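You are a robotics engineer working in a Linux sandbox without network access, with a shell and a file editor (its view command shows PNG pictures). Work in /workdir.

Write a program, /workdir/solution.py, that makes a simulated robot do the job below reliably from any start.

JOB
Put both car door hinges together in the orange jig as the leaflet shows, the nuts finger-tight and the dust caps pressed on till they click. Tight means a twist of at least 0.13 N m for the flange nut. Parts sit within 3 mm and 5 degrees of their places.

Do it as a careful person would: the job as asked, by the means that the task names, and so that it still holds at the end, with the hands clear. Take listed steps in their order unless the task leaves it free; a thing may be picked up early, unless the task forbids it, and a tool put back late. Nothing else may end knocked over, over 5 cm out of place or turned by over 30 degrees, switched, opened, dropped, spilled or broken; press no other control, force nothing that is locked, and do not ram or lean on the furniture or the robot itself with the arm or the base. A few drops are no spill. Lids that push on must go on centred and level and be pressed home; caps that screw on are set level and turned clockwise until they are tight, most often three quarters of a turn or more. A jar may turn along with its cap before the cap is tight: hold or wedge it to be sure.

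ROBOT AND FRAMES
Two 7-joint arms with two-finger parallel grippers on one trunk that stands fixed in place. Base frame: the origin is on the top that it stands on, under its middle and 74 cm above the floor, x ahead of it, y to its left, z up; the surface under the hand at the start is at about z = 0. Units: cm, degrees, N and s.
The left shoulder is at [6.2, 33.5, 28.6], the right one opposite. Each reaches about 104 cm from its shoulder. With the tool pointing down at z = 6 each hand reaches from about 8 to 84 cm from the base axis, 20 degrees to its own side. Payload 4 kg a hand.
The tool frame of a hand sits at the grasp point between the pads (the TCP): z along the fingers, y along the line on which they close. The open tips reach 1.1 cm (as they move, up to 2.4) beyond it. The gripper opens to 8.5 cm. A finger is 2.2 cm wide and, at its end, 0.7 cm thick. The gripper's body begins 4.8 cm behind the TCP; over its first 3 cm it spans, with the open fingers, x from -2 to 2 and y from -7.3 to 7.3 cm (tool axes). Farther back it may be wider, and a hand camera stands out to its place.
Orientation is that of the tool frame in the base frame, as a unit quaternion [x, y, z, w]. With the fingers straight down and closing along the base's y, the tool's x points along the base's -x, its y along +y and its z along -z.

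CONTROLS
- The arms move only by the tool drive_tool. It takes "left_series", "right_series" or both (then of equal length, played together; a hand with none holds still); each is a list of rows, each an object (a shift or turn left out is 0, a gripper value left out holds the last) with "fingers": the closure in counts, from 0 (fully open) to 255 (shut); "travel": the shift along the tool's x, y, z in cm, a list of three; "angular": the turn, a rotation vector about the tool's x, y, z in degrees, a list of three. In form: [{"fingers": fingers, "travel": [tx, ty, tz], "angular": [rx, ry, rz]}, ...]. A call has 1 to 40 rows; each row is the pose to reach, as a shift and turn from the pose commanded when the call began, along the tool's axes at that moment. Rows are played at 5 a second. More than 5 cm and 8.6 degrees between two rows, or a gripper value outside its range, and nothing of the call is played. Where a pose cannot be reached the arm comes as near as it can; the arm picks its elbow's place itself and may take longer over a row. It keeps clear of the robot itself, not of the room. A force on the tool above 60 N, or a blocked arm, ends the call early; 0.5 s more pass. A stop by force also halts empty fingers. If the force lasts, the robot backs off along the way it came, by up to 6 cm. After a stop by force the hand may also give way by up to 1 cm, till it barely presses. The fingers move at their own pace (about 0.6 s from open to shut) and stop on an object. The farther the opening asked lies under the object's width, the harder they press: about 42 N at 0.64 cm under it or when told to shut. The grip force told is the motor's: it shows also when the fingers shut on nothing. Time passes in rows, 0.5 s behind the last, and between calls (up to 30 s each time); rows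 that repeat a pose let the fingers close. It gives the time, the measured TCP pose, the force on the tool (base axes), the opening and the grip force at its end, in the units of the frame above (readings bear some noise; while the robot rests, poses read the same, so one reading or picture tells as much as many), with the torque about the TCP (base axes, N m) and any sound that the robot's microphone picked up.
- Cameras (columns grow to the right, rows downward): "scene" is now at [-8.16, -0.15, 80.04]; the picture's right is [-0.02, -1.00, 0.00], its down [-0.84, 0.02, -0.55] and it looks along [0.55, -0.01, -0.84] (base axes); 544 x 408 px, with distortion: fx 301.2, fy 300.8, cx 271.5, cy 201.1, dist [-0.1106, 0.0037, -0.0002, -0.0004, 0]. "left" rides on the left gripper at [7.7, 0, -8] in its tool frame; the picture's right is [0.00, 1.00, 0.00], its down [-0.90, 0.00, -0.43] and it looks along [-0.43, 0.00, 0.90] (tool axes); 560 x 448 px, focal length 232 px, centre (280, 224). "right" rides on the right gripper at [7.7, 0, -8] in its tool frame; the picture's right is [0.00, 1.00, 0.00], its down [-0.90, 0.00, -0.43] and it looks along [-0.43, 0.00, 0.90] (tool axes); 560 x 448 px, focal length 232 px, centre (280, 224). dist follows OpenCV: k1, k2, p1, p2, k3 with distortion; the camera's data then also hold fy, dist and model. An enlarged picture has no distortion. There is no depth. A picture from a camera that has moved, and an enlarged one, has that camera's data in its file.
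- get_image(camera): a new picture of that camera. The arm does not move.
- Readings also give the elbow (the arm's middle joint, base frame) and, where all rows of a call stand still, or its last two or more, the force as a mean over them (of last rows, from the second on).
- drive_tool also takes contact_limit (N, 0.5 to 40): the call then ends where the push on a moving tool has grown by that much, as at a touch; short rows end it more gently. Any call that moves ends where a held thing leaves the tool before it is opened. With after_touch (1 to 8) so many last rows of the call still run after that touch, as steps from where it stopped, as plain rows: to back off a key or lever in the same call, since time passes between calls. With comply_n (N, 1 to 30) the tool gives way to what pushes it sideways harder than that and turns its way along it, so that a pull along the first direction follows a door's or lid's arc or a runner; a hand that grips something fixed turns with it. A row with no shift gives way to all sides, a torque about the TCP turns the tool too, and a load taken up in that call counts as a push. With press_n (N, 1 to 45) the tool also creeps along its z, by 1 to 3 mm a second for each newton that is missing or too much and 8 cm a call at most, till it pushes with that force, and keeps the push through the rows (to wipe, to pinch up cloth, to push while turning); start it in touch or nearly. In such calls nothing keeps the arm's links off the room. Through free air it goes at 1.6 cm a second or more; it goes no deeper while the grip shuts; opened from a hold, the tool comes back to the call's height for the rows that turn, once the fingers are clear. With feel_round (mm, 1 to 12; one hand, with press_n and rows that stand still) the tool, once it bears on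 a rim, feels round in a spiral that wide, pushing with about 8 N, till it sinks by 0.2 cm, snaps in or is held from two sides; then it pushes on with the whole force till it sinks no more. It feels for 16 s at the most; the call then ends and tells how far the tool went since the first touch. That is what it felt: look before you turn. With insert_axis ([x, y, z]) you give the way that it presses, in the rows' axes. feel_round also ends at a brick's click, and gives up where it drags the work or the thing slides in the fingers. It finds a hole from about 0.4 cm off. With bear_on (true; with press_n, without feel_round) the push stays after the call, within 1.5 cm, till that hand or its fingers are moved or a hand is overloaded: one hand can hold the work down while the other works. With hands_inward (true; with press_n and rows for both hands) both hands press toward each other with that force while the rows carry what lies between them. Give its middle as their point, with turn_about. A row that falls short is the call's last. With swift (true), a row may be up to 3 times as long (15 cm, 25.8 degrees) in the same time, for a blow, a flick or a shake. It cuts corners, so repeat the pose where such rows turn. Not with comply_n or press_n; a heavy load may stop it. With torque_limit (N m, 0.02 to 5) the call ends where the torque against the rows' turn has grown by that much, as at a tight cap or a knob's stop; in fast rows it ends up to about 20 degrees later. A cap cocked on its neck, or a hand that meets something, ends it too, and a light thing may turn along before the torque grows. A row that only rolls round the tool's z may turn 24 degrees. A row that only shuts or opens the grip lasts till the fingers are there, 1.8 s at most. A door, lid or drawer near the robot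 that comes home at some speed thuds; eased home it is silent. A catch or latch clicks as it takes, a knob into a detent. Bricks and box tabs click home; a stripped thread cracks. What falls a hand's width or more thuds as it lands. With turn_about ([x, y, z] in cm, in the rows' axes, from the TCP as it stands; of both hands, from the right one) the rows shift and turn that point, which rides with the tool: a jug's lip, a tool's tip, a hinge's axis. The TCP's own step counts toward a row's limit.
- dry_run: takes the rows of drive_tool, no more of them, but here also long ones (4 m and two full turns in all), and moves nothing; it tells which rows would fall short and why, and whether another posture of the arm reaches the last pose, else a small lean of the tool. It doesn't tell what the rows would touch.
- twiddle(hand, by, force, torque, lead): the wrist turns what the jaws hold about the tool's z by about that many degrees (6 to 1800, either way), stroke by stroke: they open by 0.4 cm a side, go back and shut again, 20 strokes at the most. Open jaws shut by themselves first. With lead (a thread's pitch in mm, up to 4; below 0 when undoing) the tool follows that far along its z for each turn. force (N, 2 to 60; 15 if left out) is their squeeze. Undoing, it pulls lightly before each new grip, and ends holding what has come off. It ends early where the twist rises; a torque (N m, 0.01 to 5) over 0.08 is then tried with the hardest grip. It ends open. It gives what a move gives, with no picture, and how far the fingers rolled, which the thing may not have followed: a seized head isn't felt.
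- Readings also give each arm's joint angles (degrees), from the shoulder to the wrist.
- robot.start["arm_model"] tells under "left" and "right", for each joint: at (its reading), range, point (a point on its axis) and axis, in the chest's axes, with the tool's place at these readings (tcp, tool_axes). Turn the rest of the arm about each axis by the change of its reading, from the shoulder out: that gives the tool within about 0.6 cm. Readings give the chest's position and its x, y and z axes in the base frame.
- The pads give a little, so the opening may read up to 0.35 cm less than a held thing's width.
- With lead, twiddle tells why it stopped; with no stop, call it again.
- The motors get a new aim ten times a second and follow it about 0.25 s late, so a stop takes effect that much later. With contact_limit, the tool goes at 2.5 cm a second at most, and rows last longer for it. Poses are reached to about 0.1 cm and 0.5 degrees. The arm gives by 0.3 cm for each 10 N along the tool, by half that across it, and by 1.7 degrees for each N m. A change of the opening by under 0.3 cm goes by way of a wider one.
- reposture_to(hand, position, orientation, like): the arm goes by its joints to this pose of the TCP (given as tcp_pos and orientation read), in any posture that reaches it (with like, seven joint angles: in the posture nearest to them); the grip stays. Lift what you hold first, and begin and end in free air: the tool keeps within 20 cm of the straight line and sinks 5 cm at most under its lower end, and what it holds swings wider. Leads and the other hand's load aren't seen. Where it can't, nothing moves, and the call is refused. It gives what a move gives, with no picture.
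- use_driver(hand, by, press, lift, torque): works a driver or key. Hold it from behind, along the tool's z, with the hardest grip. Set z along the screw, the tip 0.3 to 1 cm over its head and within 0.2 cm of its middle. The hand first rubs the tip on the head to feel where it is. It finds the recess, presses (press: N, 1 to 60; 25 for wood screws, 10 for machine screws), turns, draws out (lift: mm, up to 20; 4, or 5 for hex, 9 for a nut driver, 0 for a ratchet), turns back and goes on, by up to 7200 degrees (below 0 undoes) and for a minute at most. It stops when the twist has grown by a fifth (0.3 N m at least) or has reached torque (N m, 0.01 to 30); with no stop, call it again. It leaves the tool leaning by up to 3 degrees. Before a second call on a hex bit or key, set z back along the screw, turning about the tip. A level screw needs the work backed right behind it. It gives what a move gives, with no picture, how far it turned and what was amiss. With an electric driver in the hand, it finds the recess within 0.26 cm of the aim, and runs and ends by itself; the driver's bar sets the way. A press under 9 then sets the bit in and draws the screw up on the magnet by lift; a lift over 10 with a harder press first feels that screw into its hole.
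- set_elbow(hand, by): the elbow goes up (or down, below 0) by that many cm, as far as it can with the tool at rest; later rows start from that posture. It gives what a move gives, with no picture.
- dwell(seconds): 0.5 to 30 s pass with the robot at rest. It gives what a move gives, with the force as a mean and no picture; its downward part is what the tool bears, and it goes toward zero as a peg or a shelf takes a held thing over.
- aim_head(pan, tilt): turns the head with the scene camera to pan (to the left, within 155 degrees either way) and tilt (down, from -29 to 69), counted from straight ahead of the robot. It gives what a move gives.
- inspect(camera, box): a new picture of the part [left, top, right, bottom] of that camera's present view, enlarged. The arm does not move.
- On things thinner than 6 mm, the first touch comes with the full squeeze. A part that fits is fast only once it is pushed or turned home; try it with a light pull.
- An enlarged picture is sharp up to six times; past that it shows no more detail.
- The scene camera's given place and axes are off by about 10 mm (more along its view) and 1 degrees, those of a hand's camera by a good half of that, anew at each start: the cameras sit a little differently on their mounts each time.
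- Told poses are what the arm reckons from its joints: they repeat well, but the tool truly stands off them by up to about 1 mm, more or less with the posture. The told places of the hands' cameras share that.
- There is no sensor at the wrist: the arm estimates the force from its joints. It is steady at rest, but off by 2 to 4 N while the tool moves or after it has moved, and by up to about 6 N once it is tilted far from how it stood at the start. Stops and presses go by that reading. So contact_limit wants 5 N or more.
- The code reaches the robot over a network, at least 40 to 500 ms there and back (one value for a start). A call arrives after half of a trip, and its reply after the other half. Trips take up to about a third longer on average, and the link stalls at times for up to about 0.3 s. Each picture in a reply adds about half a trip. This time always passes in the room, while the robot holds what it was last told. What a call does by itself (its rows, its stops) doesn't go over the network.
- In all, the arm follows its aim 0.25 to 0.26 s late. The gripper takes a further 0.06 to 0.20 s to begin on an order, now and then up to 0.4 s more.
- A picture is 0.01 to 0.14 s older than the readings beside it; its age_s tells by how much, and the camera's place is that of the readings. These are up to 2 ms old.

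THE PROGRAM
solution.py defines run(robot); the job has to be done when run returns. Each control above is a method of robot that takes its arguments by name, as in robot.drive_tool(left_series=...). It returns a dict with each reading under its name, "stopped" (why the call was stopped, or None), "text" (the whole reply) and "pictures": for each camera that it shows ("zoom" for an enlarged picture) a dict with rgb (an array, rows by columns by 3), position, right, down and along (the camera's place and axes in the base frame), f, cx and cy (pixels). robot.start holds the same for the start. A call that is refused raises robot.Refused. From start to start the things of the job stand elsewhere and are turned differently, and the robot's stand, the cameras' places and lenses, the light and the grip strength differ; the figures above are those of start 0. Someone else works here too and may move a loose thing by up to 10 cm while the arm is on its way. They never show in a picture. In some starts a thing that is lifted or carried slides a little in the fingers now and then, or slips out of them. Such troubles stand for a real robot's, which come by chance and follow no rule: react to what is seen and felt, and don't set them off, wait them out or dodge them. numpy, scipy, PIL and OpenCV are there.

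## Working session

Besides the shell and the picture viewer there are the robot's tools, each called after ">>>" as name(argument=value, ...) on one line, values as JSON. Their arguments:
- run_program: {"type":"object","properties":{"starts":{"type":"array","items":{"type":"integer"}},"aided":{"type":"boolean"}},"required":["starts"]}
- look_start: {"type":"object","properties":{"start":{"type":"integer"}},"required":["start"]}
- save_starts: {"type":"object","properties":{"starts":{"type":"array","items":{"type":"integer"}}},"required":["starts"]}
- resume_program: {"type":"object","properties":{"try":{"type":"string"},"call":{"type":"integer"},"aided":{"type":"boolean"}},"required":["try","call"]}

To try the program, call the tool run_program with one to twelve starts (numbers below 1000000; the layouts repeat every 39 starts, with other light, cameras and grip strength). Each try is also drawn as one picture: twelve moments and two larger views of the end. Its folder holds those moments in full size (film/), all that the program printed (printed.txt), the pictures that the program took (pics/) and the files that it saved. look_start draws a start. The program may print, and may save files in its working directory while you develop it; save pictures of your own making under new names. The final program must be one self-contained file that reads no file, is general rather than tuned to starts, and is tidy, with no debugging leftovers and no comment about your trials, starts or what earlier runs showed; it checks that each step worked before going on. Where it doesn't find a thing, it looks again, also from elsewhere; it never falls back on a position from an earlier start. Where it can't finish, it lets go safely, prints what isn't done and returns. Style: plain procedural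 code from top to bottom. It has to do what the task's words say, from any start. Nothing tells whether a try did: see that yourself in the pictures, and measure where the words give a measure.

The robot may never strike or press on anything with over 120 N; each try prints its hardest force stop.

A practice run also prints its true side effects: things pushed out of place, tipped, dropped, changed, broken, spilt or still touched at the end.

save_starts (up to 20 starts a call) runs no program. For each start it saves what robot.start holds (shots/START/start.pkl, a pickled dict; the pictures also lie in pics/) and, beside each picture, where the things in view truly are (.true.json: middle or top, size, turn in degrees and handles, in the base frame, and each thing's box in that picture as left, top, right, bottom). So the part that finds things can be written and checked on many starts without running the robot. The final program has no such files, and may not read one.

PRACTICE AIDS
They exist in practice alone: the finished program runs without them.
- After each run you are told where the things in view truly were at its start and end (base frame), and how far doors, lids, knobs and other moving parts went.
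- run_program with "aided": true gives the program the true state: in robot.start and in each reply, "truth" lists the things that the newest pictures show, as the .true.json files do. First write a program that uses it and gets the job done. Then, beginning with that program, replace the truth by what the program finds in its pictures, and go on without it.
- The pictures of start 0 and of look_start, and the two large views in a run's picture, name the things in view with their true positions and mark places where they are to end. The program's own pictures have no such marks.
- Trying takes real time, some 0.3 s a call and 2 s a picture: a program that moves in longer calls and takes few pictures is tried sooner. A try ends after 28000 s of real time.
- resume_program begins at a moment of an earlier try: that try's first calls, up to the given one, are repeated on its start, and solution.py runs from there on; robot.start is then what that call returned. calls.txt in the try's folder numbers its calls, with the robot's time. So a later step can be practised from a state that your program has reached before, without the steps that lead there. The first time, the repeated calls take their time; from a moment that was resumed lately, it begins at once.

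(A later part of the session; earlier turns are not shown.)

```bash
cd /workdir; cat src/e_arm.py src/f_setup.py
```

```text
# ---------------------------------------------------------------- what the arms can reach, and how clear they stay

HANDS = dict(left=1, right=-1)
UPPER_ARM, FOREARM, WRIST = 42.1, 31.45, 30.95
DOWN = turn(x=180)
CAMERA = np.array([7.7, 0, -8])
BERTH = dict(leaflet=1.2, post=0.6, base=0.5, wall=7.0)


def shoulder(hand):
    return np.array([6.0, 33.0 * HANDS[hand], 28.6])


def posture(hand, poses):
    """The seven joint angles that reach each tool pose with the elbow up, all counted the same way round."""
    out = poses[:, :3, 3] - WRIST * poses[:, :3, 2] - shoulder(hand)
    azimuth = np.arctan2(out[:, 1], out[:, 0])
    bend = np.arccos(np.clip((norm(out) ** 2 - UPPER_ARM ** 2 - FOREARM ** 2) / (2 * UPPER_ARM * FOREARM), -1, 1))
    pitch = np.arctan2(norm(out[:, :2]), out[:, 2]) - np.arctan2(FOREARM * np.sin(bend), UPPER_ARM + FOREARM * np.cos(bend))
    rest = Rotation.from_euler('ZY', np.c_[azimuth, pitch + bend]).inv().as_matrix() @ (poses[:, :3, :3] * [-1, -1, 1])
    return np.degrees(np.c_[azimuth, pitch, 0 * bend, bend, np.arctan2(rest[:, 1, 2], rest[:, 0, 2]),
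                            np.arccos(np.clip(rest[:, 2, 2], -1, 1)), np.arctan2(rest[:, 2, 1], -rest[:, 2, 0])])


def spare(hand, poses):
    """How many degrees each joint has left at each pose, up to limits somewhat short of its ends."""
    angles = posture(hand, poses)
    return np.minimum(angles - [-125, -45, -1, 18, -120, 12, -162], [125, 110, 1, 141, 120, 111, 162] - angles)


def strain(hand, poses):
    """How near the joints come to their limits, and the hand to the other arm, at each pose: 0 when at ease, infinite when out of reach."""
    hand_line = poses[:, None, :2, 3] - np.linspace(0, WRIST, 3)[:, None] * poses[:, None, :2, 2]
    left = np.c_[spare(hand, poses), norm(hand_line - shoulder(hand)[:2] * [1, -1]).min(1) - 18]
    return np.where(left.min(1) < 0, np.inf, (np.maximum(0, 1 - left / [50, 20, 0.1, 12, 60, 15, 60, 6]) ** 2).sum(1))


def columns(things):
    """Each solid of the things, as its bounds and its planes.

    The space beneath it counts in, but not under a tumbled leaf; a thing marked as bare lacks that space and some of its berth."""
    found = []
    for thing in things:
        if thing.get('built') is not thing['pose']:
            berth, thing['built'], thing['columns'] = max(0, BERTH.get(thing['kind'], 0) - 0.45 * ('bare' in thing)), thing['pose'], []
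            for corners in FORMS[thing['kind']]['corners']:
                corners = carry(thing['pose'], corners)
                if 'bare' not in thing and not (thing['kind'] in LEAVES and aslant(thing['pose'])):
                    corners = np.r_[corners, corners * [1, 1, 0] - [0, 0, 50]]
                planes = np.unique(ConvexHull(corners).equations.round(4), axis=0) - [0, 0, 0, berth]
                thing['columns'].append((corners.min(0) - berth, corners.max(0) + berth, planes))
        found += thing['columns']
    return found


@lru_cache(None)
def hand_balls(gap):
    """The gripper and the wrist as balls (x, y, z, radius) in the tool frame."""
    housing, body, *fingers = gripper(gap)
    tips = shape(fingers[0:2] + fingers[3:5], 0.35)['points']
    rest = shape([housing, body, fingers[2], fingers[5]], 1.2)['points']
    return np.r_[np.c_[tips, np.zeros(len(tips))], np.c_[rest, np.full(len(rest), 0.2)], [(0, 0, z, 4.8) for z in range(-17, -34, -4)]]


def load(job):
    """The hand with the part of a job in it, or with none, as balls."""
    if job is None:
        return hand_balls(8.5)
    points = carry(job['hold'], FORMS[job['part']['kind']]['points'][::5])
    return np.r_[hand_balls(job['gap']), np.c_[points, np.zeros(len(points))]]


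def gaps(points, radii, things, most):
    """How far each row of balls stays from the things and the table (at most this much)."""
    count, radii, points = len(points), np.tile(radii, len(points)), points.reshape(-1, 3)
    least = np.minimum(points[:, 2] - radii, most)
    lows, highs = points.T - radii - most, points.T + radii + most
    span = lows.min(1), highs.max(1)
    for low, high, planes in columns(things):
        if (low < span[1]).all() and (high > span[0]).all():
            close = np.flatnonzero((lows[2] < high[2]) & (lows[0] < high[0]) & (highs[0] > low[0]) & (lows[1] < high[1]) & (highs[1] > low[1]))
            least[close] = np.minimum(least[close], (points[close] @ planes[:, :3].T + planes[:, 3]).max(1) - radii[close])
    return least.reshape(count, -1).min(1)


def clearance(poses, balls, things, most):
    """For each tool pose, how far the balls that ride with it stay from the things and the table."""
    return gaps(balls[:, :3] @ poses[:, :3, :3].transpose(0, 2, 1) + poses[:, None, :3, 3], balls[:, 3], things, most)


def room(hand, poses, balls, things, most=1.0):
    """The clearance, with the forearm taken into account."""
    azimuth, pitch = np.radians(posture(hand, poses)[:, :2]).T
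    elbow = shoulder(hand) + UPPER_ARM * np.c_[np.sin(pitch) * np.cos(azimuth), np.sin(pitch) * np.sin(azimuth), np.cos(pitch)]
    forearm = np.linspace(poses[:, :3, 3] - WRIST * poses[:, :3, 2], elbow, 7, axis=1)
    return np.minimum(clearance(poses, balls, things, most), gaps(forearm, np.full(7, 6.0), things, most))


def polar(hand, pose):
    """A tool pose as the arm sees it: the wrist's azimuth and distance, the TCP's height, the tool's tilt (two) and roll."""
    out = pose[:3, 3] - WRIST * pose[:3, 2] - shoulder(hand)
    azimuth = np.degrees(np.arctan2(out[1], out[0]))
    seen = turn(z=-azimuth) @ pose
    tilt = np.array([seen[1, 2], -seen[0, 2]]) * (180 - lean(seen)) / (norm(seen[:2, 2]) + 1e-9)
    return np.array([azimuth, norm(out[:2]), pose[2, 3], *tilt, heading(DOWN @ turn(*-tilt) @ seen)])


def from_polar(hand, six):
    pose = shift(*shoulder(hand)) @ turn(z=six[0]) @ shift(six[1]) @ turn(*six[3:5]) @ DOWN @ turn(z=six[5]) @ shift(z=WRIST)
    pose[2, 3] = six[2]
    return pose


def effort(hand, start, goal):
    """About how many seconds the way between two tool poses takes."""
    change = polar(hand, goal) - polar(hand, start)
    return max(norm(goal[:3, 3] - start[:3, 3]) / 20, norm([change[0] - change[5], *change[3:5]]) / 40)


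def route(hand, start, goal, balls, things):
    """The lowest clear way within reach from one tool pose up, across and down to another, or None.

    Where need be, the arm draws in or reaches out while it goes up and down."""
    ends = np.array([polar(hand, start), polar(hand, goal)])
    count = 2 * int(5.5 * effort(hand, start, goal)) + 3
    least = min(-3, spare(hand, np.array([start, goal]))[:, [3, 5]].min() - 1)
    tall, low = ([thing for thing in things if (thing['kind'] in BERTH) == high] for high in (True, False))
    margin = 0.8 * room(hand, np.array([start, goal]), balls, tall, 1.5).min()
    floor = 0.02 if margin > 0 else 1.25 * margin - 0.1
    for out in (0, -8, 6, -18):
        for height in (0, 9, 11, 13, 16, 20, 25, 31, 37):
            vias = [six + (0, out, height - six[2], 0, 0, 0) if six[2] < height else six for six in ends]
            across = np.array([from_polar(hand, six) for six in np.linspace(*vias, count)])
            legs = np.array([from_polar(hand, six) for six in np.linspace(ends, vias, 8).reshape(-1, 6)])
            if spare(hand, across)[:, [3, 5]].min() > least and room(hand, across, balls, low, 1.3).min() > 1.2 \
                    and room(hand, across, balls, tall, 1.3).min() > max(margin, 0) and (out == 0 or room(hand, legs, balls, things).min() > floor):
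                return [*across[::2], goal]
    return None


# ---------------------------------------------------------------- moving

def command(cell, control, **arguments):
    """Calls a control of the robot, keeps its readings and listens for a click."""
    cell['told'] = getattr(cell['robot'], control)(**arguments)
    cell['clicked'] |= 'heard: snap' in cell['told']['text']
    return cell['told']


def reading(cell, hand, name):
    return cell['told'][f'{hand}_{name}']


def tool(cell, hand):
    pose = shift(*reading(cell, hand, 'tcp_pos'))
    pose[:3, :3] = Rotation.from_quat(reading(cell, hand, 'orientation')).as_matrix()
    return pose


def counts(gap):
    return int(round(np.interp(gap, [0, 0.76, 1.12, 1.8, 3.2, 4.52, 5.84, 7.24, 8.5], [255, 230, 220, 200, 160, 120, 80, 40, 0])))


def row(base, pose):
    change = inv(base) @ pose
    return dict(travel=change[:3, 3].round(4).tolist(), angular=rotvec(change).round(3).tolist())


def steps_along(start, poses, step, swing):
    """Poses from start through the given ones, no more than step cm and swing degrees apart."""
    steps = []
    for pose in poses:
        move, spin = pose[:3, 3] - start[:3, 3], rotvec(inv(start) @ pose)
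        count = int(np.ceil(max(norm(move) / step, norm(spin) / swing) - 0.02))
        steps += [shift(*move * k / count) @ start @ turn(*spin * k / count) for k in range(1, count + 1)]
        start = pose
    return steps


def glide(cell, hand, poses, step=4.7, swing=8.2, gap=None, rest=2, **options):
    """Moves the tool through the poses and tells why it stopped early, or None.

    Rows count from the place last commanded, round which the readings scatter; that place is kept as the hand's aim."""
    base = tool(cell, hand)
    if norm(cell['aim'][hand] - base[:3, 3]) < 0.17:
        base[:3, 3] = 0.6 * cell['aim'][hand] + 0.4 * base[:3, 3]
    steps = steps_along(base, poses, step, swing) + [poses[-1]] * rest
    fingers = {} if gap is None else dict(fingers=counts(gap))
    while steps:
        rows = [row(base, pose) | fingers for pose in steps[:40]]
        rows = rows[:next((k for k, one in enumerate(rows) if norm(one['angular']) > 170), 40)]
        if command(cell, 'drive_tool', **{hand + '_series': rows}, **options)['stopped']:
            cell['aim'][hand] = tool(cell, hand)[:3, 3]
            return cell['told']['stopped']
        base, steps = steps[len(rows) - 1], steps[len(rows):]
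        cell['aim'][hand] = base[:3, 3]
    return None


def move(cell, hand, poses, **options):
    """Like glide, but the tool has to get there."""
    stop = glide(cell, hand, poses, **options)
    miss = inv(poses[-1]) @ tool(cell, hand)
    if stop or norm(miss[:3, 3]) > 1.0 or norm(rotvec(miss)) > 3:
        raise RuntimeError(stop or f'the {hand} arm fell short')


def grip(cell, hand, gap):
    command(cell, 'drive_tool', **{hand + '_series': [dict(fingers=counts(gap))]})
    return reading(cell, hand, 'finger_gap')


def in_reach(cell, hand, poses):
    """Asks the robot whether the arm, from its present posture, follows these poses."""
    rows, last = [], np.zeros(3)
    for k in np.unique(np.linspace(0, len(poses) - 1, 38).round().astype(int)):
        rows.append(row(tool(cell, hand), poses[k]))
        spin = np.array(rows[-1]['angular'])
        last = min(spin, spin * (1 - 360 / (norm(spin) + 1e-9)), key=lambda way: norm(way - last))
        rows[-1]['angular'] = last.tolist()
    try:
        return 'fall short' not in cell['robot'].dry_run(**{hand + '_series': rows})['text']
    except cell['robot'].Refused:
        return False


def parked(hand):
    return from_polar(hand, [-7 * HANDS[hand], 30, 62, 0, -45, 0])


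def is_parked(cell, hand):
    return norm(tool(cell, hand)[:3, 3] - parked(hand)[:3, 3]) < 8


def park(cell, hand):
    """Puts an arm high up on its own side, with the elbow up and the joints mid-range."""
    like = posture(hand, parked(hand)[None])[0] * np.where(np.arange(7) % 2, 1, HANDS[hand]) * [-1, 1, 1, 1, 1, 1, 1]
    way = route(hand, tool(cell, hand), parked(hand), load(cell['held']), cell['things']) if 'jig' in cell else None
    if way and in_reach(cell, hand, way):
        glide(cell, hand, way, rest=0)
    elif tool(cell, hand)[2, 3] < 42:
        glide(cell, hand, [shift(z=42 - tool(cell, hand)[2, 3]) @ tool(cell, hand)], rest=0)
    if tool(cell, hand)[2, 3] > 33 and (np.abs(reading(cell, hand, 'joint angles') - like).max() > 30 or not is_parked(cell, hand)):
        try:
            command(cell, 'reposture_to', hand=hand, position=parked(hand)[:3, 3].tolist(), like=like.tolist(),
                    orientation=Rotation.from_matrix(parked(hand)[:3, :3]).as_quat().tolist())
        except cell['robot'].Refused:
            glide(cell, hand, [parked(hand)], rest=0)


def take_turn(cell, hand):
    """One arm works at a time; the other is parked."""
    other = cell['working']
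    if other not in (hand, None):
        park(cell, other)
        if not is_parked(cell, other):
            raise RuntimeError(f'the {other} arm does not get out of the way')
    cell['working'] = hand


def travel(cell, hand, goal, **options):
    """Takes a hand by a clear way to a tool pose; where there is none from its present posture, by way of its parking place."""
    take_turn(cell, hand)
    for last in (False, True):
        way = route(hand, tool(cell, hand), goal, load(cell['held']), cell['things'])
        if way and in_reach(cell, hand, way):
            return move(cell, hand, way, rest=3, **options)
        if last:
            raise RuntimeError(f'the {hand} arm has no clear way')
        park(cell, hand)


def rise(cell, hand, height, **options):
    return glide(cell, hand, [shift(z=height) @ tool(cell, hand)], **options)


def above(pose, height):
    """A tool pose drawn back by so much, as nearly upward as it can be without moving along the closing line."""
    up = (0, 0, 1) - pose[2, 1] * pose[:3, 1]
    return shift(*height * up / norm(up)) @ pose


def lower(cell, hand, pose, limit=8):
    """Goes down to a tool pose, slowly at the end, unless it touches something; tells how far above the pose it ends."""
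    close = [above(pose, 1.2)] if tool(cell, hand)[2, 3] > pose[2, 3] + 1.5 else []
    steps = steps_along(tool(cell, hand), close, 0.5, 3)
    glide(cell, hand, steps + steps_along((steps or [tool(cell, hand)])[-1], [pose], 0.2, 3), contact_limit=limit)
    return tool(cell, hand)[2, 3] - pose[2, 3]


# ---------------------------------------------------------------- looking

def link(start, end, radius):
    """A stout rod between two points."""
    side = np.linalg.svd([np.subtract(end, start)])[2][1:]
    return solid([point + np.array(offset) @ side for point in (start, end) for offset in circle(radius, sides=8)])


def robot_covers(cell):
    """The robot's own parts as they stand, for telling what they hide in a picture."""
    covers = [(FORMS[thing['kind']], thing['pose'], 0.8) for thing in cell['things'] if thing['kind'] in ('post', 'base')]
    for hand in HANDS:
        pose, elbow = tool(cell, hand), np.array(reading(cell, hand, 'elbow'), float)
        wrist, palm = carry(pose, [(0, 0, -WRIST), (0, 0, -15)])
        covers += [(shape(gripper(reading(cell, hand, 'finger_gap'))[1:], 9), pose, 0.12),
                   (shape([link(shoulder(hand), elbow, 6.5), link(elbow, wrist, 6), link(wrist, palm, 5)], 99), np.eye(4), 0)]
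    return covers


def snap(cell, hand, point, span):
    """A view from the hand's camera, enlarged to about span cm round the point."""
    camera = tool(cell, hand) @ cell['mount'][hand] @ cell['trim'][hand]
    local = carry(inv(camera), point)
    half = np.array([1, 0.8]) * np.clip(116 * span / local[2], 50, 280)
    middle = np.clip([280, 224] + 232 * local[:2] / local[2], half, [560, 448] - half)
    corners = np.r_[np.ceil(middle - half), np.floor(middle + half)].astype(int).tolist()
    view = view_of(cell['robot'].inspect(camera=hand, box=corners)['pictures']['zoom'])
    return view | dict(hand=hand, told=view['pose'], pose=view['pose'] @ cell['trim'][hand], covers=robot_covers(cell))


def leanings(tilts, first=0):
    """The tool pointing down, and tilted by these angles to eight sides, in twelve rolls from the first."""
    leans = [np.eye(4)] + [turn(*carry(turn(z=way), (tilt, 0, 0))) for tilt in tilts for way in range(0, 360, 45)]
    return np.array([tilt @ turn(z=first + roll) @ DOWN for tilt in leans for roll in range(0, 360, 30)])


def aim_at(cell, point, distance, hands, like=None, shun=()):
    """Brings the camera of one of the hands to that distance over the point; tells which hand, or None.

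    like is a tool pose that the hand should be near; shun are camera places that have been tried already."""
    sight = carry(turn(y=-12), (0, 0, 1))
    poses = leanings((15, 30, 45), 0 if like is None else heading(like))
    eyes = point - distance * poses[:, :3, :3] @ sight
    poses[:, :3, 3] = eyes - poses[:, :3, :3] @ CAMERA
    slant = np.degrees(np.arccos((eyes[:, 2] - point[2]) / distance))
    options = []
    for hand in hands:
        costs = 3 * strain(hand, poses) + (slant / 16) ** 2 + 8 * (1 + poses[:, 2, 2]) + 2 * (hand != cell['working'])
        for eye in shun:
            costs += 12 * np.maximum(0, 1 - norm(eyes - eye) / (0.55 * distance))
        options += [(costs[k] + 0.5 * effort(hand, tool(cell, hand) if like is None else like, poses[k]), hand, k)
                    for k in np.flatnonzero(np.isfinite(costs))]
    tall = [thing for thing in cell['things'] if thing['kind'] in BERTH]
    tries = 0
    for _, hand, k in sorted(options):
        if any(hidden(FORMS[thing['kind']], carry(inv(thing['pose']), [point]), carry(inv(thing['pose']), eyes[k]), 1.0)[0] for thing in tall) \
                or room(hand, poses[k:k + 1], hand_balls(8.5), cell['things'], 2)[0] < 1.5:
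            continue
        take_turn(cell, hand)
        way = route(hand, tool(cell, hand), poses[k], hand_balls(8.5), cell['things'])
        if way and in_reach(cell, hand, way):
            move(cell, hand, way, gap=8.5, rest=3)
            return hand
        tries += 1
        if tries == 3:
            park(cell, hand)
        if tries == 8:
            break
    return None


# ---------------------------------------------------------------- getting ready

def new_cell(robot):
    """All that the program knows about the robot and its table."""
    cell = dict(robot=robot, told=robot.start, working=None, held=None, clicked=False, aim={}, mount={}, trim={}, tone={},
                things=[dict(kind='post', pose=np.eye(4))], failed=[], unexplained=[], lost={}, jobs={})
    for hand in HANDS:
        cell['things'].append(dict(kind='base', pose=shift(*shoulder(hand)[:2])))
        cell['aim'][hand] = tool(cell, hand)[:3, 3]
        cell['mount'][hand] = inv(tool(cell, hand)) @ view_of(robot.start['pictures'][hand])['pose']
        cell['trim'][hand] = np.eye(4)
    return cell


def set_up(cell):
    """Parks the arms, finds the table, the jig and the leaflet from the head, and calibrates the hands' cameras.

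    An arm that stands close to the wall behind the table has no room for its elbow and stays parked."""
    for hand in sorted(HANDS, key=lambda hand: -HANDS[hand] * tool(cell, hand)[1, 3]):
        park(cell, hand)
    views, jig = [], None
    for pan, tilt in ((0, 69), (0, 50), (30, 60), (-30, 60), (0, 60)):
        command(cell, 'aim_head', pan=pan, tilt=tilt)
        views.append(view_of(cell['robot'].get_image(camera='scene')['pictures']['scene']))
        fit = find_jig(views[-1], table_tone(views[-1])[0]) if jig is None else None
        if fit is not None:
            jig = shift(*on_level(views[-1], project(views[-1], fit[:3, 3]), 0)) @ turn(z=heading(fit))
        if jig is not None and len(views) > 1 and pan == 0:
            break
    else:
        raise RuntimeError('the jig was not found')
    bounds = np.array([table_bounds(view, jig) for view in views])
    cell['table'] = np.array([bounds[:, 0].min(0), bounds[:, 1].max(0)])
    leaflet = max((find_leaflet(view, jig) for view in views), key=lambda pair: pair[0])[1]
    wall = jig @ shift(y=cell['table'][1, 1])
    cell['jig'] = dict(kind='jig', pose=jig)
    behind = [dict(kind=kind, pose=pose) for kind, pose in (('wall', wall), ('leaflet', leaflet)) if pose is not None]
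    cell['things'] += [cell['jig'], *behind]
    cell['hands'] = [hand for hand in HANDS if carry(inv(wall), shoulder(hand))[1] < -18]
    views = []
    for hand in cell['hands']:
        views += calibrate(cell, hand)
        for thing in behind:
            thing['pose'] = cell['jig']['pose'] @ inv(jig) @ thing['pose']
        jig = cell['jig']['pose']
    return views


def calibrate(cell, hand):
    """Looks at the jig from three sides, to learn both where it is and how the camera sits on this hand."""
    views, fits = [], []
    for distance, roll, aside in ((40, 0, 13), (27, 60, -8), (27, -60, -8), (30, 0, 0), (36, 90, 8), (36, -90, 8)):
        middle = carry(cell['jig']['pose'], (0, 2.9, 1))
        like = shift(*middle + [0, 0, distance]) @ turn(z=polar(hand, shift(*middle) @ DOWN)[0] + roll) @ DOWN
        if not aim_at(cell, middle + aside * HANDS[hand] * like[:3, 1], distance, [hand], like, [view['pose'][:3, 3] for view in views]):
            continue
        view = snap(cell, hand, middle, distance + 10)
        if hand not in cell['tone']:
            cell['tone'][hand] = table_tone(view)
        fit = find_jig(view, cell['tone'][hand][0])
        if fit is not None:
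            views, fits = views + [view], fits + [fit]
        if len(views) == 3:
            break
    else:
        raise RuntimeError(f'the {hand} camera did not get three views of the jig')
    rough = cell['jig']['pose']

    def placed(numbers):
        return nudge(numbers[:6]), rough @ shift(*numbers[6:8]) @ turn(z=numbers[8])

    def misses(numbers):
        trim, jig = placed(numbers)
        marks = FORMS['jig']['points'][::40]
        return np.concatenate([project(view | dict(pose=view['told'] @ trim), carry(jig, marks)) - project(view, carry(fit, marks))
                               for view, fit in zip(views, fits)]).ravel()

    def scene(numbers):
        trim, jig = placed(first + numbers)
        return [(view | dict(pose=view['told'] @ trim), FORMS['jig'], jig, ()) for view in views]

    first = least_squares(lambda numbers: np.r_[misses(numbers), numbers[:6]], np.zeros(9), loss='soft_l1').x
    cell['trim'][hand], cell['jig']['pose'] = placed(first + settle(scene, np.full(9, 0.3), (0.1, 0.06, 0.04, 0.03)))
    return [view | dict(pose=view['told'] @ cell['trim'][hand]) for view in views]
```

```bash
cd /workdir; cat src/g_scan.py
```

```text
# ---------------------------------------------------------------- finding the loose parts

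ROUND = ('bush', 'nut', 'cap')
LEAVES = ('body', 'blue', 'yellow')
STOCK = dict(board=2, body=2, blue=1, yellow=1, bush=4, nut=2, cap=2)
SHARP = 0.06


def loose(cell, kind=None):
    return [thing for thing in cell['things'] if thing['kind'] in STOCK and 'side' not in thing and kind in (None, thing['kind'])]


def missing(cell, kind):
    return sum(thing['kind'] == kind for thing in cell['things']) < STOCK[kind]


def middle(kind, pose):
    corners = FORMS[kind]['hull']
    return carry(pose, (corners.min(0) + corners.max(0)) / 2)


def levelled(kind, pose, over):
    """The pose with the same middle and heading that stands upright or, with over, on its head."""
    return shift(*middle(kind, pose)) @ turn(z=heading(pose)) @ turn(x=180 * over) @ shift(*-middle(kind, np.eye(4)))


def near(things, point, reach):
    """Those of the things whose middles are within reach of the point, the nearest first."""
    ranked = sorted((norm(middle(thing['kind'], thing['pose']) - point), k) for k, thing in enumerate(things))
    return [things[k] for distance, k in ranked if distance < reach]


def screens(things, point):
    """The things that may hide something at this point, as outline wants them."""
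    return [(FORMS[thing['kind']], thing['pose'], -0.02) for thing in things
            if norm(thing['pose'][:2, 3] - point[:2]) < dict(jig=20, leaflet=45, board=9, wall=0, post=0, base=0).get(thing['kind'], 10)]


def lay(view, kind, pose, things):
    """Slides a thing along the line of sight to where it rests on the table, a board or the jig."""
    centre = middle(kind, pose)
    corners = (carry(pose, FORMS[kind]['hull'])[::3] - centre) * [0.75, 0.75, 1]
    blocks = [planes for _, _, planes in columns([thing for thing in things if thing['kind'] in ('jig', 'board')]) if len(planes) < 20]
    for level in (0, 0.77, 1.02, 2.216, 3.52):
        place = on_level(view, project(view, centre), level - corners[:, 2].min())
        if all(((corners + place) @ planes[:, :3].T + planes[:, 3]).max(1).min() > -0.15 for planes in blocks):
            break
    return shift(*place - centre) @ pose


def trim_solid(corners, heights):
    """The corners of the part of a convex solid where the heights of its corners are positive."""
    keep = heights > 0
    shares = (heights[keep, None] / (heights[keep, None] - heights[~keep]))[..., None]
    return np.r_[corners[keep], (corners[keep, None] * (1 - shares) + corners[~keep] * shares).reshape(-1, 3)]


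def silhouettes(view, step, shapes, level):
    """Where in the picture, thinned by step, the parts above this level of some (shape, pose, margin in cm) show."""
    mask = np.zeros(view['warmth'][::step, ::step].shape, np.uint8)
    for form, pose, margin in shapes:
        for corners in form['corners']:
            corners = carry(pose, corners)
            local = carry(inv(view['pose']), trim_solid(corners, corners[:, 2] - level))
            local = trim_solid(local, local[:, 2] - 1)
            if len(local):
                rim = cv2.convexHull(np.round(pixels(view, local) / step).astype(np.int32))
                cv2.fillConvexPoly(mask, rim, 1)
                cv2.polylines(mask, [rim], True, 1, int(np.clip(2 * margin * view['f'] / local[:, 2].max() / step, 1, 99)))
    return mask > 0


def overlooked(view, points):
    """Tells which points are near enough, and seen steeply enough, to make out what lies there."""
    sights = view['pose'][:3, 3] - points
    return norm(sights) < np.minimum(75, sights[..., 2] / 0.47)


def strays(cell, view):
    """Marks in the view where the table, a board or the jig should show, and where something else does.

    Gives the patches of the latter as (area, points at table height), the largest first."""
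    step = max(2, int(0.15 / grain(view, shift(*on_level(view, view['centre'], 0)))))
    uv = np.stack(np.meshgrid(*(np.arange(0, size, step) for size in view['rgb'].shape[1::-1])), -1)
    colour = np.log(cv2.GaussianBlur(view['rgb'].astype(np.float32), (0, 0), step * 0.6)[::step, ::step] + 4)
    jig = cell['jig']['pose']
    surfaces = [(jig, 0, cell['table'] + [[4.5], [-4.5]], None), (jig, 1.03, [(-11.8, -1.7), (11.8, 7.5)], 9)]
    surfaces += [(jig, 2.22, [(x - 3.7, 1.85), (x + 3.7, 4.8)], 0.35) for x in (-4.96, 4.96)]
    surfaces += [(board['pose'], 0.78, [(-4.7, -4.8), (4.7, 5.0)], 0.3) for board in loose(cell, 'board')]
    blinds = [(FORMS[thing['kind']], thing['pose'], 1.5 if thing['kind'] in BERTH else 0.25) for thing in cell['things'] if thing['kind'] != 'wall']
    blinds += [(form, pose, swell + 0.25) for form, pose, swell in view['covers']]
    bare, odd = np.zeros((2, *colour.shape[:2]), bool)
    for frame, level, (low, high), shading in surfaces:
        points = on_level(view, uv, level)
        local = carry(inv(frame), points)[..., :2]
        free = ((local > low) & (local < high)).all(-1) & overlooked(view, points)
        if level == 1.03:
            free &= (np.abs(local) > (4.8, 0.8)).any(-1) & (norm(np.abs(local) - (6.157, 0)) > 0.9)
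        if free.any():
            free &= ~silhouettes(view, step, blinds, level)
        if shading is None:
            odd |= free & (np.abs(colour[..., 0] - colour[..., 2] - cell['tone'][view['hand']][0] - 0.05) > 0.17)
        elif free.any():
            change = colour - np.median(colour[free], axis=0)
            odd |= free & ((np.ptp(change, axis=-1) > 0.3) | (np.abs(change[..., 1]) > shading))
        bare |= free
    view['marks'] = step, bare, odd
    labels, count = ndimage.label(ndimage.binary_closing(ndimage.binary_opening(odd, np.ones((2, 2))), iterations=2))
    patches = [on_level(view, uv[labels == k + 1], 0) for k in range(count)]
    areas = [len(patch) * (step * grain(view, shift(*patch.mean(0)))) ** 2 for patch in patches]
    return sorted([(area, patch) for area, patch in zip(areas, patches) if area > 0.35], key=lambda pair: -pair[0])


def fill(view, kind, pose):
    """How much of a thing's silhouette is marked as odd, less how much of its close surroundings is."""
    step, bare, odd = view['marks']
    inner = silhouettes(view, step, [(FORMS[kind], pose, 0)], -1)
    away = ndimage.distance_transform_edt(~inner) * step * grain(view, pose)
    inside, around = bare & inner, bare & (away > 0.25) & (away < 0.7)
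    return (odd & inside).sum() / max(inside.sum(), 0.25 * inner.sum(), 1) - (odd & around).sum() / max(around.sum(), 1)


def vacated(view, thing, share=0.35):
    """Tells whether more than this share of a thing's silhouette is marked as bare."""
    step, bare, odd = view['marks']
    return (bare & ~odd)[silhouettes(view, step, [(FORMS[thing['kind']], thing['pose'], 0)], -1)].mean() > share


def colour_odds(cell, view, kind, pose):
    """How well the colour suits a kind: bushes are warmer than the table and the other parts cooler; caps are dark and nuts bright.

    A board is the likelier the more of its pegs show a bush."""
    if kind == 'board':
        rings = project(view, carry(pose, [[(u, v, 2.1) for u, v in circle(0.9, x, y)] for x, y in PEGS]))
        return 1 + 0.5 * (np.median(sample(view['warmth'], rings), axis=1) > cell['tone'][view['hand']][0] + 0.1).sum()
    inner = project(view, carry(pose, np.concatenate([0.8 * corners + 0.2 * corners.mean(0) for corners in FORMS[kind]['corners']])))
    warmth = np.median(sample(view['warmth'], inner)) - cell['tone'][view['hand']][0]
    dark = np.percentile(sample(view['smooth'], inner)[..., 1], 80) < np.median(view['smooth'][::8, ::8, 1])
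    suits = warmth > 0.1 if kind == 'bush' else warmth < -0.05
    return suits * (0.35 if kind == ('nut' if dark else 'cap') else 1.0)


def candidate(cell, view, kind, pose, doubt, odds=1.0, expected=False):
    """Fits a resting thing that may be doubt cm off; gives it with the evidence for it, which is 0 if it is not there."""
    form, fine, others = FORMS[kind], grain(view, pose), screens(cell['things'], pose[:3, 3])
    rock = 8 * aslant(pose)
    spread = doubt, doubt, 0, rock, rock, dict(nut=10, bush=0, cap=0).get(kind, 5) + rock
    pose = refit([view], form, pose, spread, np.geomspace(max(doubt / 2, fine), 0.7 * fine, 3), others)
    if rock:
        pose = refit([view], form, lay(view, kind, pose, cell['things']), np.divide(spread, 3), (fine, 0.7 * fine), others)
    share, count = support(view, form, pose, others)
    full = 1.0 if expected else fill(view, kind, pose)
    odds *= (share > (0.48 if kind == 'cap' else 0.38) and full > 0.35) * colour_odds(cell, view, kind, pose)
    return dict(kind=kind, pose=pose, share=share, evidence=odds * full * (share - 0.25) * count * form['step'])


def followed(cell, view, thing):
    """A part that has been studied, as this view finds it; without evidence if it no longer fits."""
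    form, others = FORMS[thing['kind']], screens(cell['things'], thing['pose'][:3, 3])
    pose = refit([view], form, thing['pose'], (0.06, 0.06, 0, 0, 0, 0), (0.1, 0.05, 0.03), others)
    return thing | dict(pose=pose, evidence=support(view, form, pose, others)[0] - 0.72 * thing['share'])


def quarter_turns(cell, view, pose):
    """Fits a board in each of the four ways in which its nearly square plate covers the same place."""
    return [candidate(cell, view, 'board', pose @ turn(z=angle), 0.4, 1 if angle else 1.05) for angle in range(0, 360, 90)]


def candidates(cell, view, kind, spot, reach, usual):
    """The best fits of a thing of this kind near a spot on the table, standing level or else (a round part) aslant."""
    level = (0, 180) if kind in ROUND and grain(view, shift(*spot)) < SHARP else (0,)
    ranked = []
    for tilt in level if usual else (22, 45, 68, 90, 112, 135, 158):
        yaws = range(0, 360, 30) if kind in ROUND else range(0, 360, 10)
        if kind in ROUND and usual:
            yaws = (0, 15, 30, 45) if kind == 'nut' and tilt == 0 else (0,)
        centred = turn(x=tilt) @ shift(*-middle(kind, np.eye(4)))
        place = shift(*on_level(view, project(view, spot), -carry(centred, FORMS[kind]['hull'])[:, 2].min()))
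        spins = (0, 20, 40) if kind == 'nut' and not usual else (0,)
        poses = [place @ turn(z=yaw) @ centred @ turn(z=spin) for yaw in yaws for spin in spins]
        ranked += hunt(view, FORMS[kind], poses, reach, 0.08 if kind in ROUND else 0.2)[:2]
    poses = [pose for _, pose in sorted(ranked, key=lambda pair: -pair[0])[:5]]
    if kind == 'board':
        return [fit for pose in poses for fit in quarter_turns(cell, view, pose)]
    return [candidate(cell, view, kind, lay(view, kind, pose, cell['things']), 0.3) for pose in poses]


def shown(cell, view, points, margin=3):
    """Tells which points lie in the picture and behind neither the robot, the leaflet nor a fitted part."""
    seen = within(view, project(view, points), margin) & overlooked(view, points * [1, 1, 0])
    tall = [(FORMS[thing['kind']], thing['pose'], 0.3) for thing in cell['things'] if thing['kind'] == 'leaflet' or 'side' in thing]
    for form, place, swell in view['covers'] + tall:
        seen &= ~hidden(form, carry(inv(place), points), carry(inv(place), view['pose'][:3, 3]), swell)
    return seen


def in_sight(cell, view, kind, pose):
    corners = np.concatenate([corners[::max(1, len(corners) // 8)] for corners in FORMS[kind]['corners']])
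    return shown(cell, view, carry(pose, corners)).mean() > 0.8


def clash(fit, thing, slack=0.15):
    """Tells whether a fit takes the place of a part or cuts into it by more than the slack."""
    apart = norm(middle(fit['kind'], fit['pose']) - middle(thing['kind'], thing['pose']))
    if thing['kind'] not in ROUND + LEAVES or fit['kind'] == 'board' or apart > 8:
        return fit['kind'] == thing['kind'] and apart < 8
    points = carry(inv(thing['pose']) @ fit['pose'], FORMS[fit['kind']]['points'])
    depth = np.min([(points @ planes[:, :3].T + planes[:, 3]).max(1) for planes in FORMS[thing['kind']]['solids']], axis=0)
    return apart < 1.7 or (depth < -slack).mean() > 0.03


def admit(cell, view, fits):
    """Adds the best of the fits to the known things, unless it would take another thing's place."""
    fits = [fit for fit in fits if fit['evidence'] > 0 and in_sight(cell, view, fit['kind'], fit['pose'])
            and not any(clash(fit, thing) for thing in cell['things'])]
    cell['things'] += sorted(fits, key=lambda fit: fit['evidence'])[-1:]
    return bool(fits)


def without(things, *gone):
    return [thing for thing in things if not any(thing is other for other in gone)]


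def scan(cell, view):
    """Brings the known things up to date with a view, and the list of spots where something unknown shows.

    A thing that is not made out again stays on the list until its place is seen bare, or taken by a good fit."""
    stale = [thing for thing in loose(cell) if in_sight(cell, view, thing['kind'], thing['pose'])]
    cell['things'] = without(cell['things'], *stale)
    strays(cell, view)
    for thing in stale:
        kind, pose = thing['kind'], thing['pose']
        if 'studied' in thing:
            admit(cell, view, [followed(cell, view, thing)])
        elif kind not in ROUND:
            fits = quarter_turns(cell, view, pose) if kind == 'board' else [candidate(cell, view, kind, pose, 0.4, 1, not vacated(view, thing, 0.7))]
            admit(cell, view, [fit for fit in fits if fit['share'] > 0.48])
    unexplained = []
    while True:
        patches = strays(cell, view)
        pegs = [board['pose'] @ shift(x, y, 2.065) @ turn(x=over) for board in loose(cell, 'board') for (x, y), over in zip(PEGS, (0, 180))]
        found = False
        for peg in pegs:
            if all(norm(bush['pose'][:2, 3] - peg[:2, 3]) > 1 for bush in loose(cell, 'bush')) and in_sight(cell, view, 'bush', peg):
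                ways = ((0, 1), (180, 0.7 * (grain(view, peg) < SHARP)))
                found |= admit(cell, view, [candidate(cell, view, 'bush', peg @ turn(x=over) @ shift(z=-0.515), 0.2, odds, True) for over, odds in ways])
        for area, patch in [] if found else patches:
            if all(norm(patch.mean(0) - spot) > 0.7 for spot, _ in unexplained):
                if explain(cell, view, area, patch):
                    break
                unexplained.append((patch.mean(0), area))
        else:
            if not found:
                break
    for thing in stale:
        rivals = [other for other in cell['things'] if clash(thing, other, 0.35)]
        if missing(cell, thing['kind']) and all(other['kind'] != thing['kind'] and other.get('share', 1) < 0.5 < thing.get('share', 0) for other in rivals):
            if vacated(view, thing):
                cell['lost'][thing['kind']] = thing['pose'][:3, 3]
            else:
                cell['things'] = [*without(cell['things'], *rivals), thing]
    cell['unexplained'] = [spot for spot in cell['unexplained'] if not in_sight(cell, view, 'cap', shift(*spot))]
    cell['unexplained'] += [spot for spot, area in unexplained if area > 1.5]


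def explain(cell, view, area, patch):
    """Tries the kinds of things on a patch, the large ones first, and tells whether one was found."""
    spot, size = (patch.min(0) + patch.max(0)) / 2, norm(np.ptp(patch, axis=0)) / 2
    for kinds, least, reach in ((('board',), 45, size - 5), (LEAVES, 6, size - 1), (ROUND, 0, size - 1)):
        if area > least:
            fits = [fit for kind in kinds for fit in candidates(cell, view, kind, spot, np.clip(reach, 1.7, 12), True)]
            sure = any(fit['evidence'] > 0 and fit['share'] > 0.68 for fit in fits)
            if kinds is ROUND and not sure and 1.5 < area < 50 and grain(view, shift(*spot)) < SHARP:
                fits += [fit for kind in kinds if missing(cell, kind)
                         for fit in candidates(cell, view, kind, spot, np.clip(reach, 1.2, 4), False)]
            for fit in fits:
                fit['evidence'] *= 0.75 if aslant(fit['pose']) else 1 if lean(fit['pose']) < 90 else 0.9
            fits = [fit for fit in fits if fit['share'] > 0.5 or (missing(cell, fit['kind']) and sunk(cell, fit['kind'], fit['pose']) < 0.25)]
            if admit(cell, view, fits):
                return True
    return False


def lattice(reach, height, step):
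    return np.stack(np.meshgrid(*(np.arange(-most, most + 0.01, step) for most in (reach, reach, height))), -1).reshape(-1, 3)


def sunk(cell, kind, pose):
    """How deep a part in this pose would stick in the table, the jig or a board."""
    points = carry(pose, FORMS[kind]['points'][::4])
    return -gaps(points[None], np.zeros(len(points)), [cell['jig'], *loose(cell, 'board')], 0)[0]


def tumbled(cell, views, kind, spot):
    """The best fit to several views of a part that may lie anyhow, on the table or on other things, near a spot."""
    form, others, centre = FORMS[kind], screens(cell['things'], spot), np.array([*spot[:2], 3.9])
    for view in views:
        strays(cell, view)
        view['known'] = [(carry(pose, points), normals) for other, pose, _ in others for points, normals in [outline(view, other, pose)]]
        view['robot'] = silhouettes(view, 2, [(other, pose, 0.2) for other, pose, _ in view['covers']], -1)
    coarse = 0.12 if kind in ROUND else 0.3
    spins = dict(bush=[0], cap=[0], nut=[0, 20, 40]).get(kind, range(0, 360, 15))
    poses = [shift(*centre) @ turn(z=137.5 * k) @ turn(y=np.degrees(np.arccos(1 - (k + 0.5) / 60))) @ turn(z=spin) @ shift(*-middle(kind, np.eye(4)))
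             for k in range(120) for spin in spins]
    ranked = hunt_in_space(views, form, poses, centre, lattice(4.5, 3.6, coarse), coarse)
    for count, angle, fine in ((50, 8, coarse / 1.5), (16, 5, coarse / 2.1), (8, 2.5, coarse / 3)):
        lifted = [shift(z=max(0, sunk(cell, kind, pose) - 1.5 * fine)) @ pose for _, pose in ranked[:count]]
        starts = [(middle(kind, pose), pose) for pose in lifted]
        ranked = sorted((hunt_in_space(views, form, [shift(*at) @ turn(*rock) @ shift(*-at) @ pose for rock in lattice(angle, angle, angle)],
                                       at, lattice(4 * fine, 4 * fine, fine), fine)[0] for at, pose in starts), key=lambda pair: -pair[0])
    fits = []
    for _, pose in ranked[:6]:
        pose = refit(views, form, pose, (0.3, 0.3, 0.3, 5, 5, 5), (coarse / 2, coarse / 4, 0.045, 0.03), others)
        if min(lean(pose), 180 - lean(pose)) < (10 if kind in ROUND else 6):
            pose = refit(views, form, levelled(kind, pose, lean(pose) > 90), (0.1, 0.1, 0.1, 0, 0, 2), (0.045, 0.03), others)
        share, full, odds = np.mean([(support(view, form, pose, others)[0], fill(view, kind, pose), colour_odds(cell, view, kind, pose))
                                     for view in views], axis=0)
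        if sunk(cell, kind, pose) < 0.35 and not any(clash(dict(kind=kind, pose=pose), thing, 0.35) for thing in cell['things']):
            fits.append(dict(kind=kind, pose=pose, share=share, evidence=share + 0.2 * full + 0.2 * odds - 0.66, studied=True))
    return max(fits, key=lambda fit: fit['evidence'], default=dict(evidence=0))


def study(cell, kind, spot):
    """Looks closely at a spot from three sides; gives the part of this kind that is found there, or None."""
    cell['things'] = without(cell['things'], *(thing for thing in near(loose(cell), spot, 6) if thing.get('share', 1) < 0.5 and 'studied' not in thing))
    point, views = np.array([*spot[:2], 2]), []
    for _ in range(3):
        hand = aim_at(cell, point, 22, cell['hands'], shun=[view['pose'][:3, 3] for view in views])
        if hand:
            views.append(snap(cell, hand, point, 24))
    fit = tumbled(cell, views, kind, spot) if len(views) > 1 else dict(evidence=0)
    if fit['evidence'] <= 0:
        return None
    cell['things'].append(fit)
    cell['unexplained'] = [other for other in cell['unexplained'] if norm(other - middle(kind, fit['pose'])) > 6]
    return fit


def search(cell, kinds, centre, spread):
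    """Looks over the table, first within about spread cm of the centre, until all things of these kinds are known."""
    grid = np.stack(np.meshgrid(*(np.arange(low + 4, high - 4, 3.0) for low, high in cell['table'].T), 0), -1).reshape(-1, 3)
    spots = carry(cell['jig']['pose'], grid)
    tall = [thing for thing in cell['things'] if thing['kind'] in BERTH]
    for _, _, planes in columns(tall):
        spots = spots[(spots @ planes[:, :3].T + planes[:, 3]).max(1) > 0]
    spots = spots[np.min([norm(spots - shoulder(hand)) for hand in cell['hands']], axis=0) < 100]
    doubt = np.exp(-(norm(spots - centre) / spread) ** 2) + 0.03 * np.exp(-(norm(spots - cell['jig']['pose'][:3, 3]) / 45) ** 2)
    fields = np.exp(-(norm(spots[:, None] - spots) / 17) ** 4)
    eyes, tried = [], []
    for _ in range(18):
        if not any(missing(cell, kind) for kind in kinds):
            return
        here = tool(cell, cell['working'] or cell['hands'][0])[:3, 3]
        worth = fields @ doubt / (1 + norm(spots - here) / 100)
        odd = [spot for spot in cell['unexplained'] if all(norm(spot - other) > 3 for other in tried)]
        if odd and worth.max() < 12:
            point, distance, span = min(odd, key=lambda spot: norm(spot - centre)), 22, 26
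            tried.append(point)
        else:
            point, distance, span = spots[worth.argmax()], 45, 60
            doubt *= 1 - 0.4 * fields[worth.argmax()]
        hand = aim_at(cell, point, distance, cell['hands'], shun=eyes)
        if hand:
            view = snap(cell, hand, point, span)
            scan(cell, view)
            eyes.append(view['pose'][:3, 3])
            doubt[shown(cell, view, spots, 30)] *= 0.1
            if distance < 30 and len(kinds) == 1 and missing(cell, *kinds) and any(norm(spot - point) < 5 for spot in cell['unexplained']):
                study(cell, *kinds, point)
```

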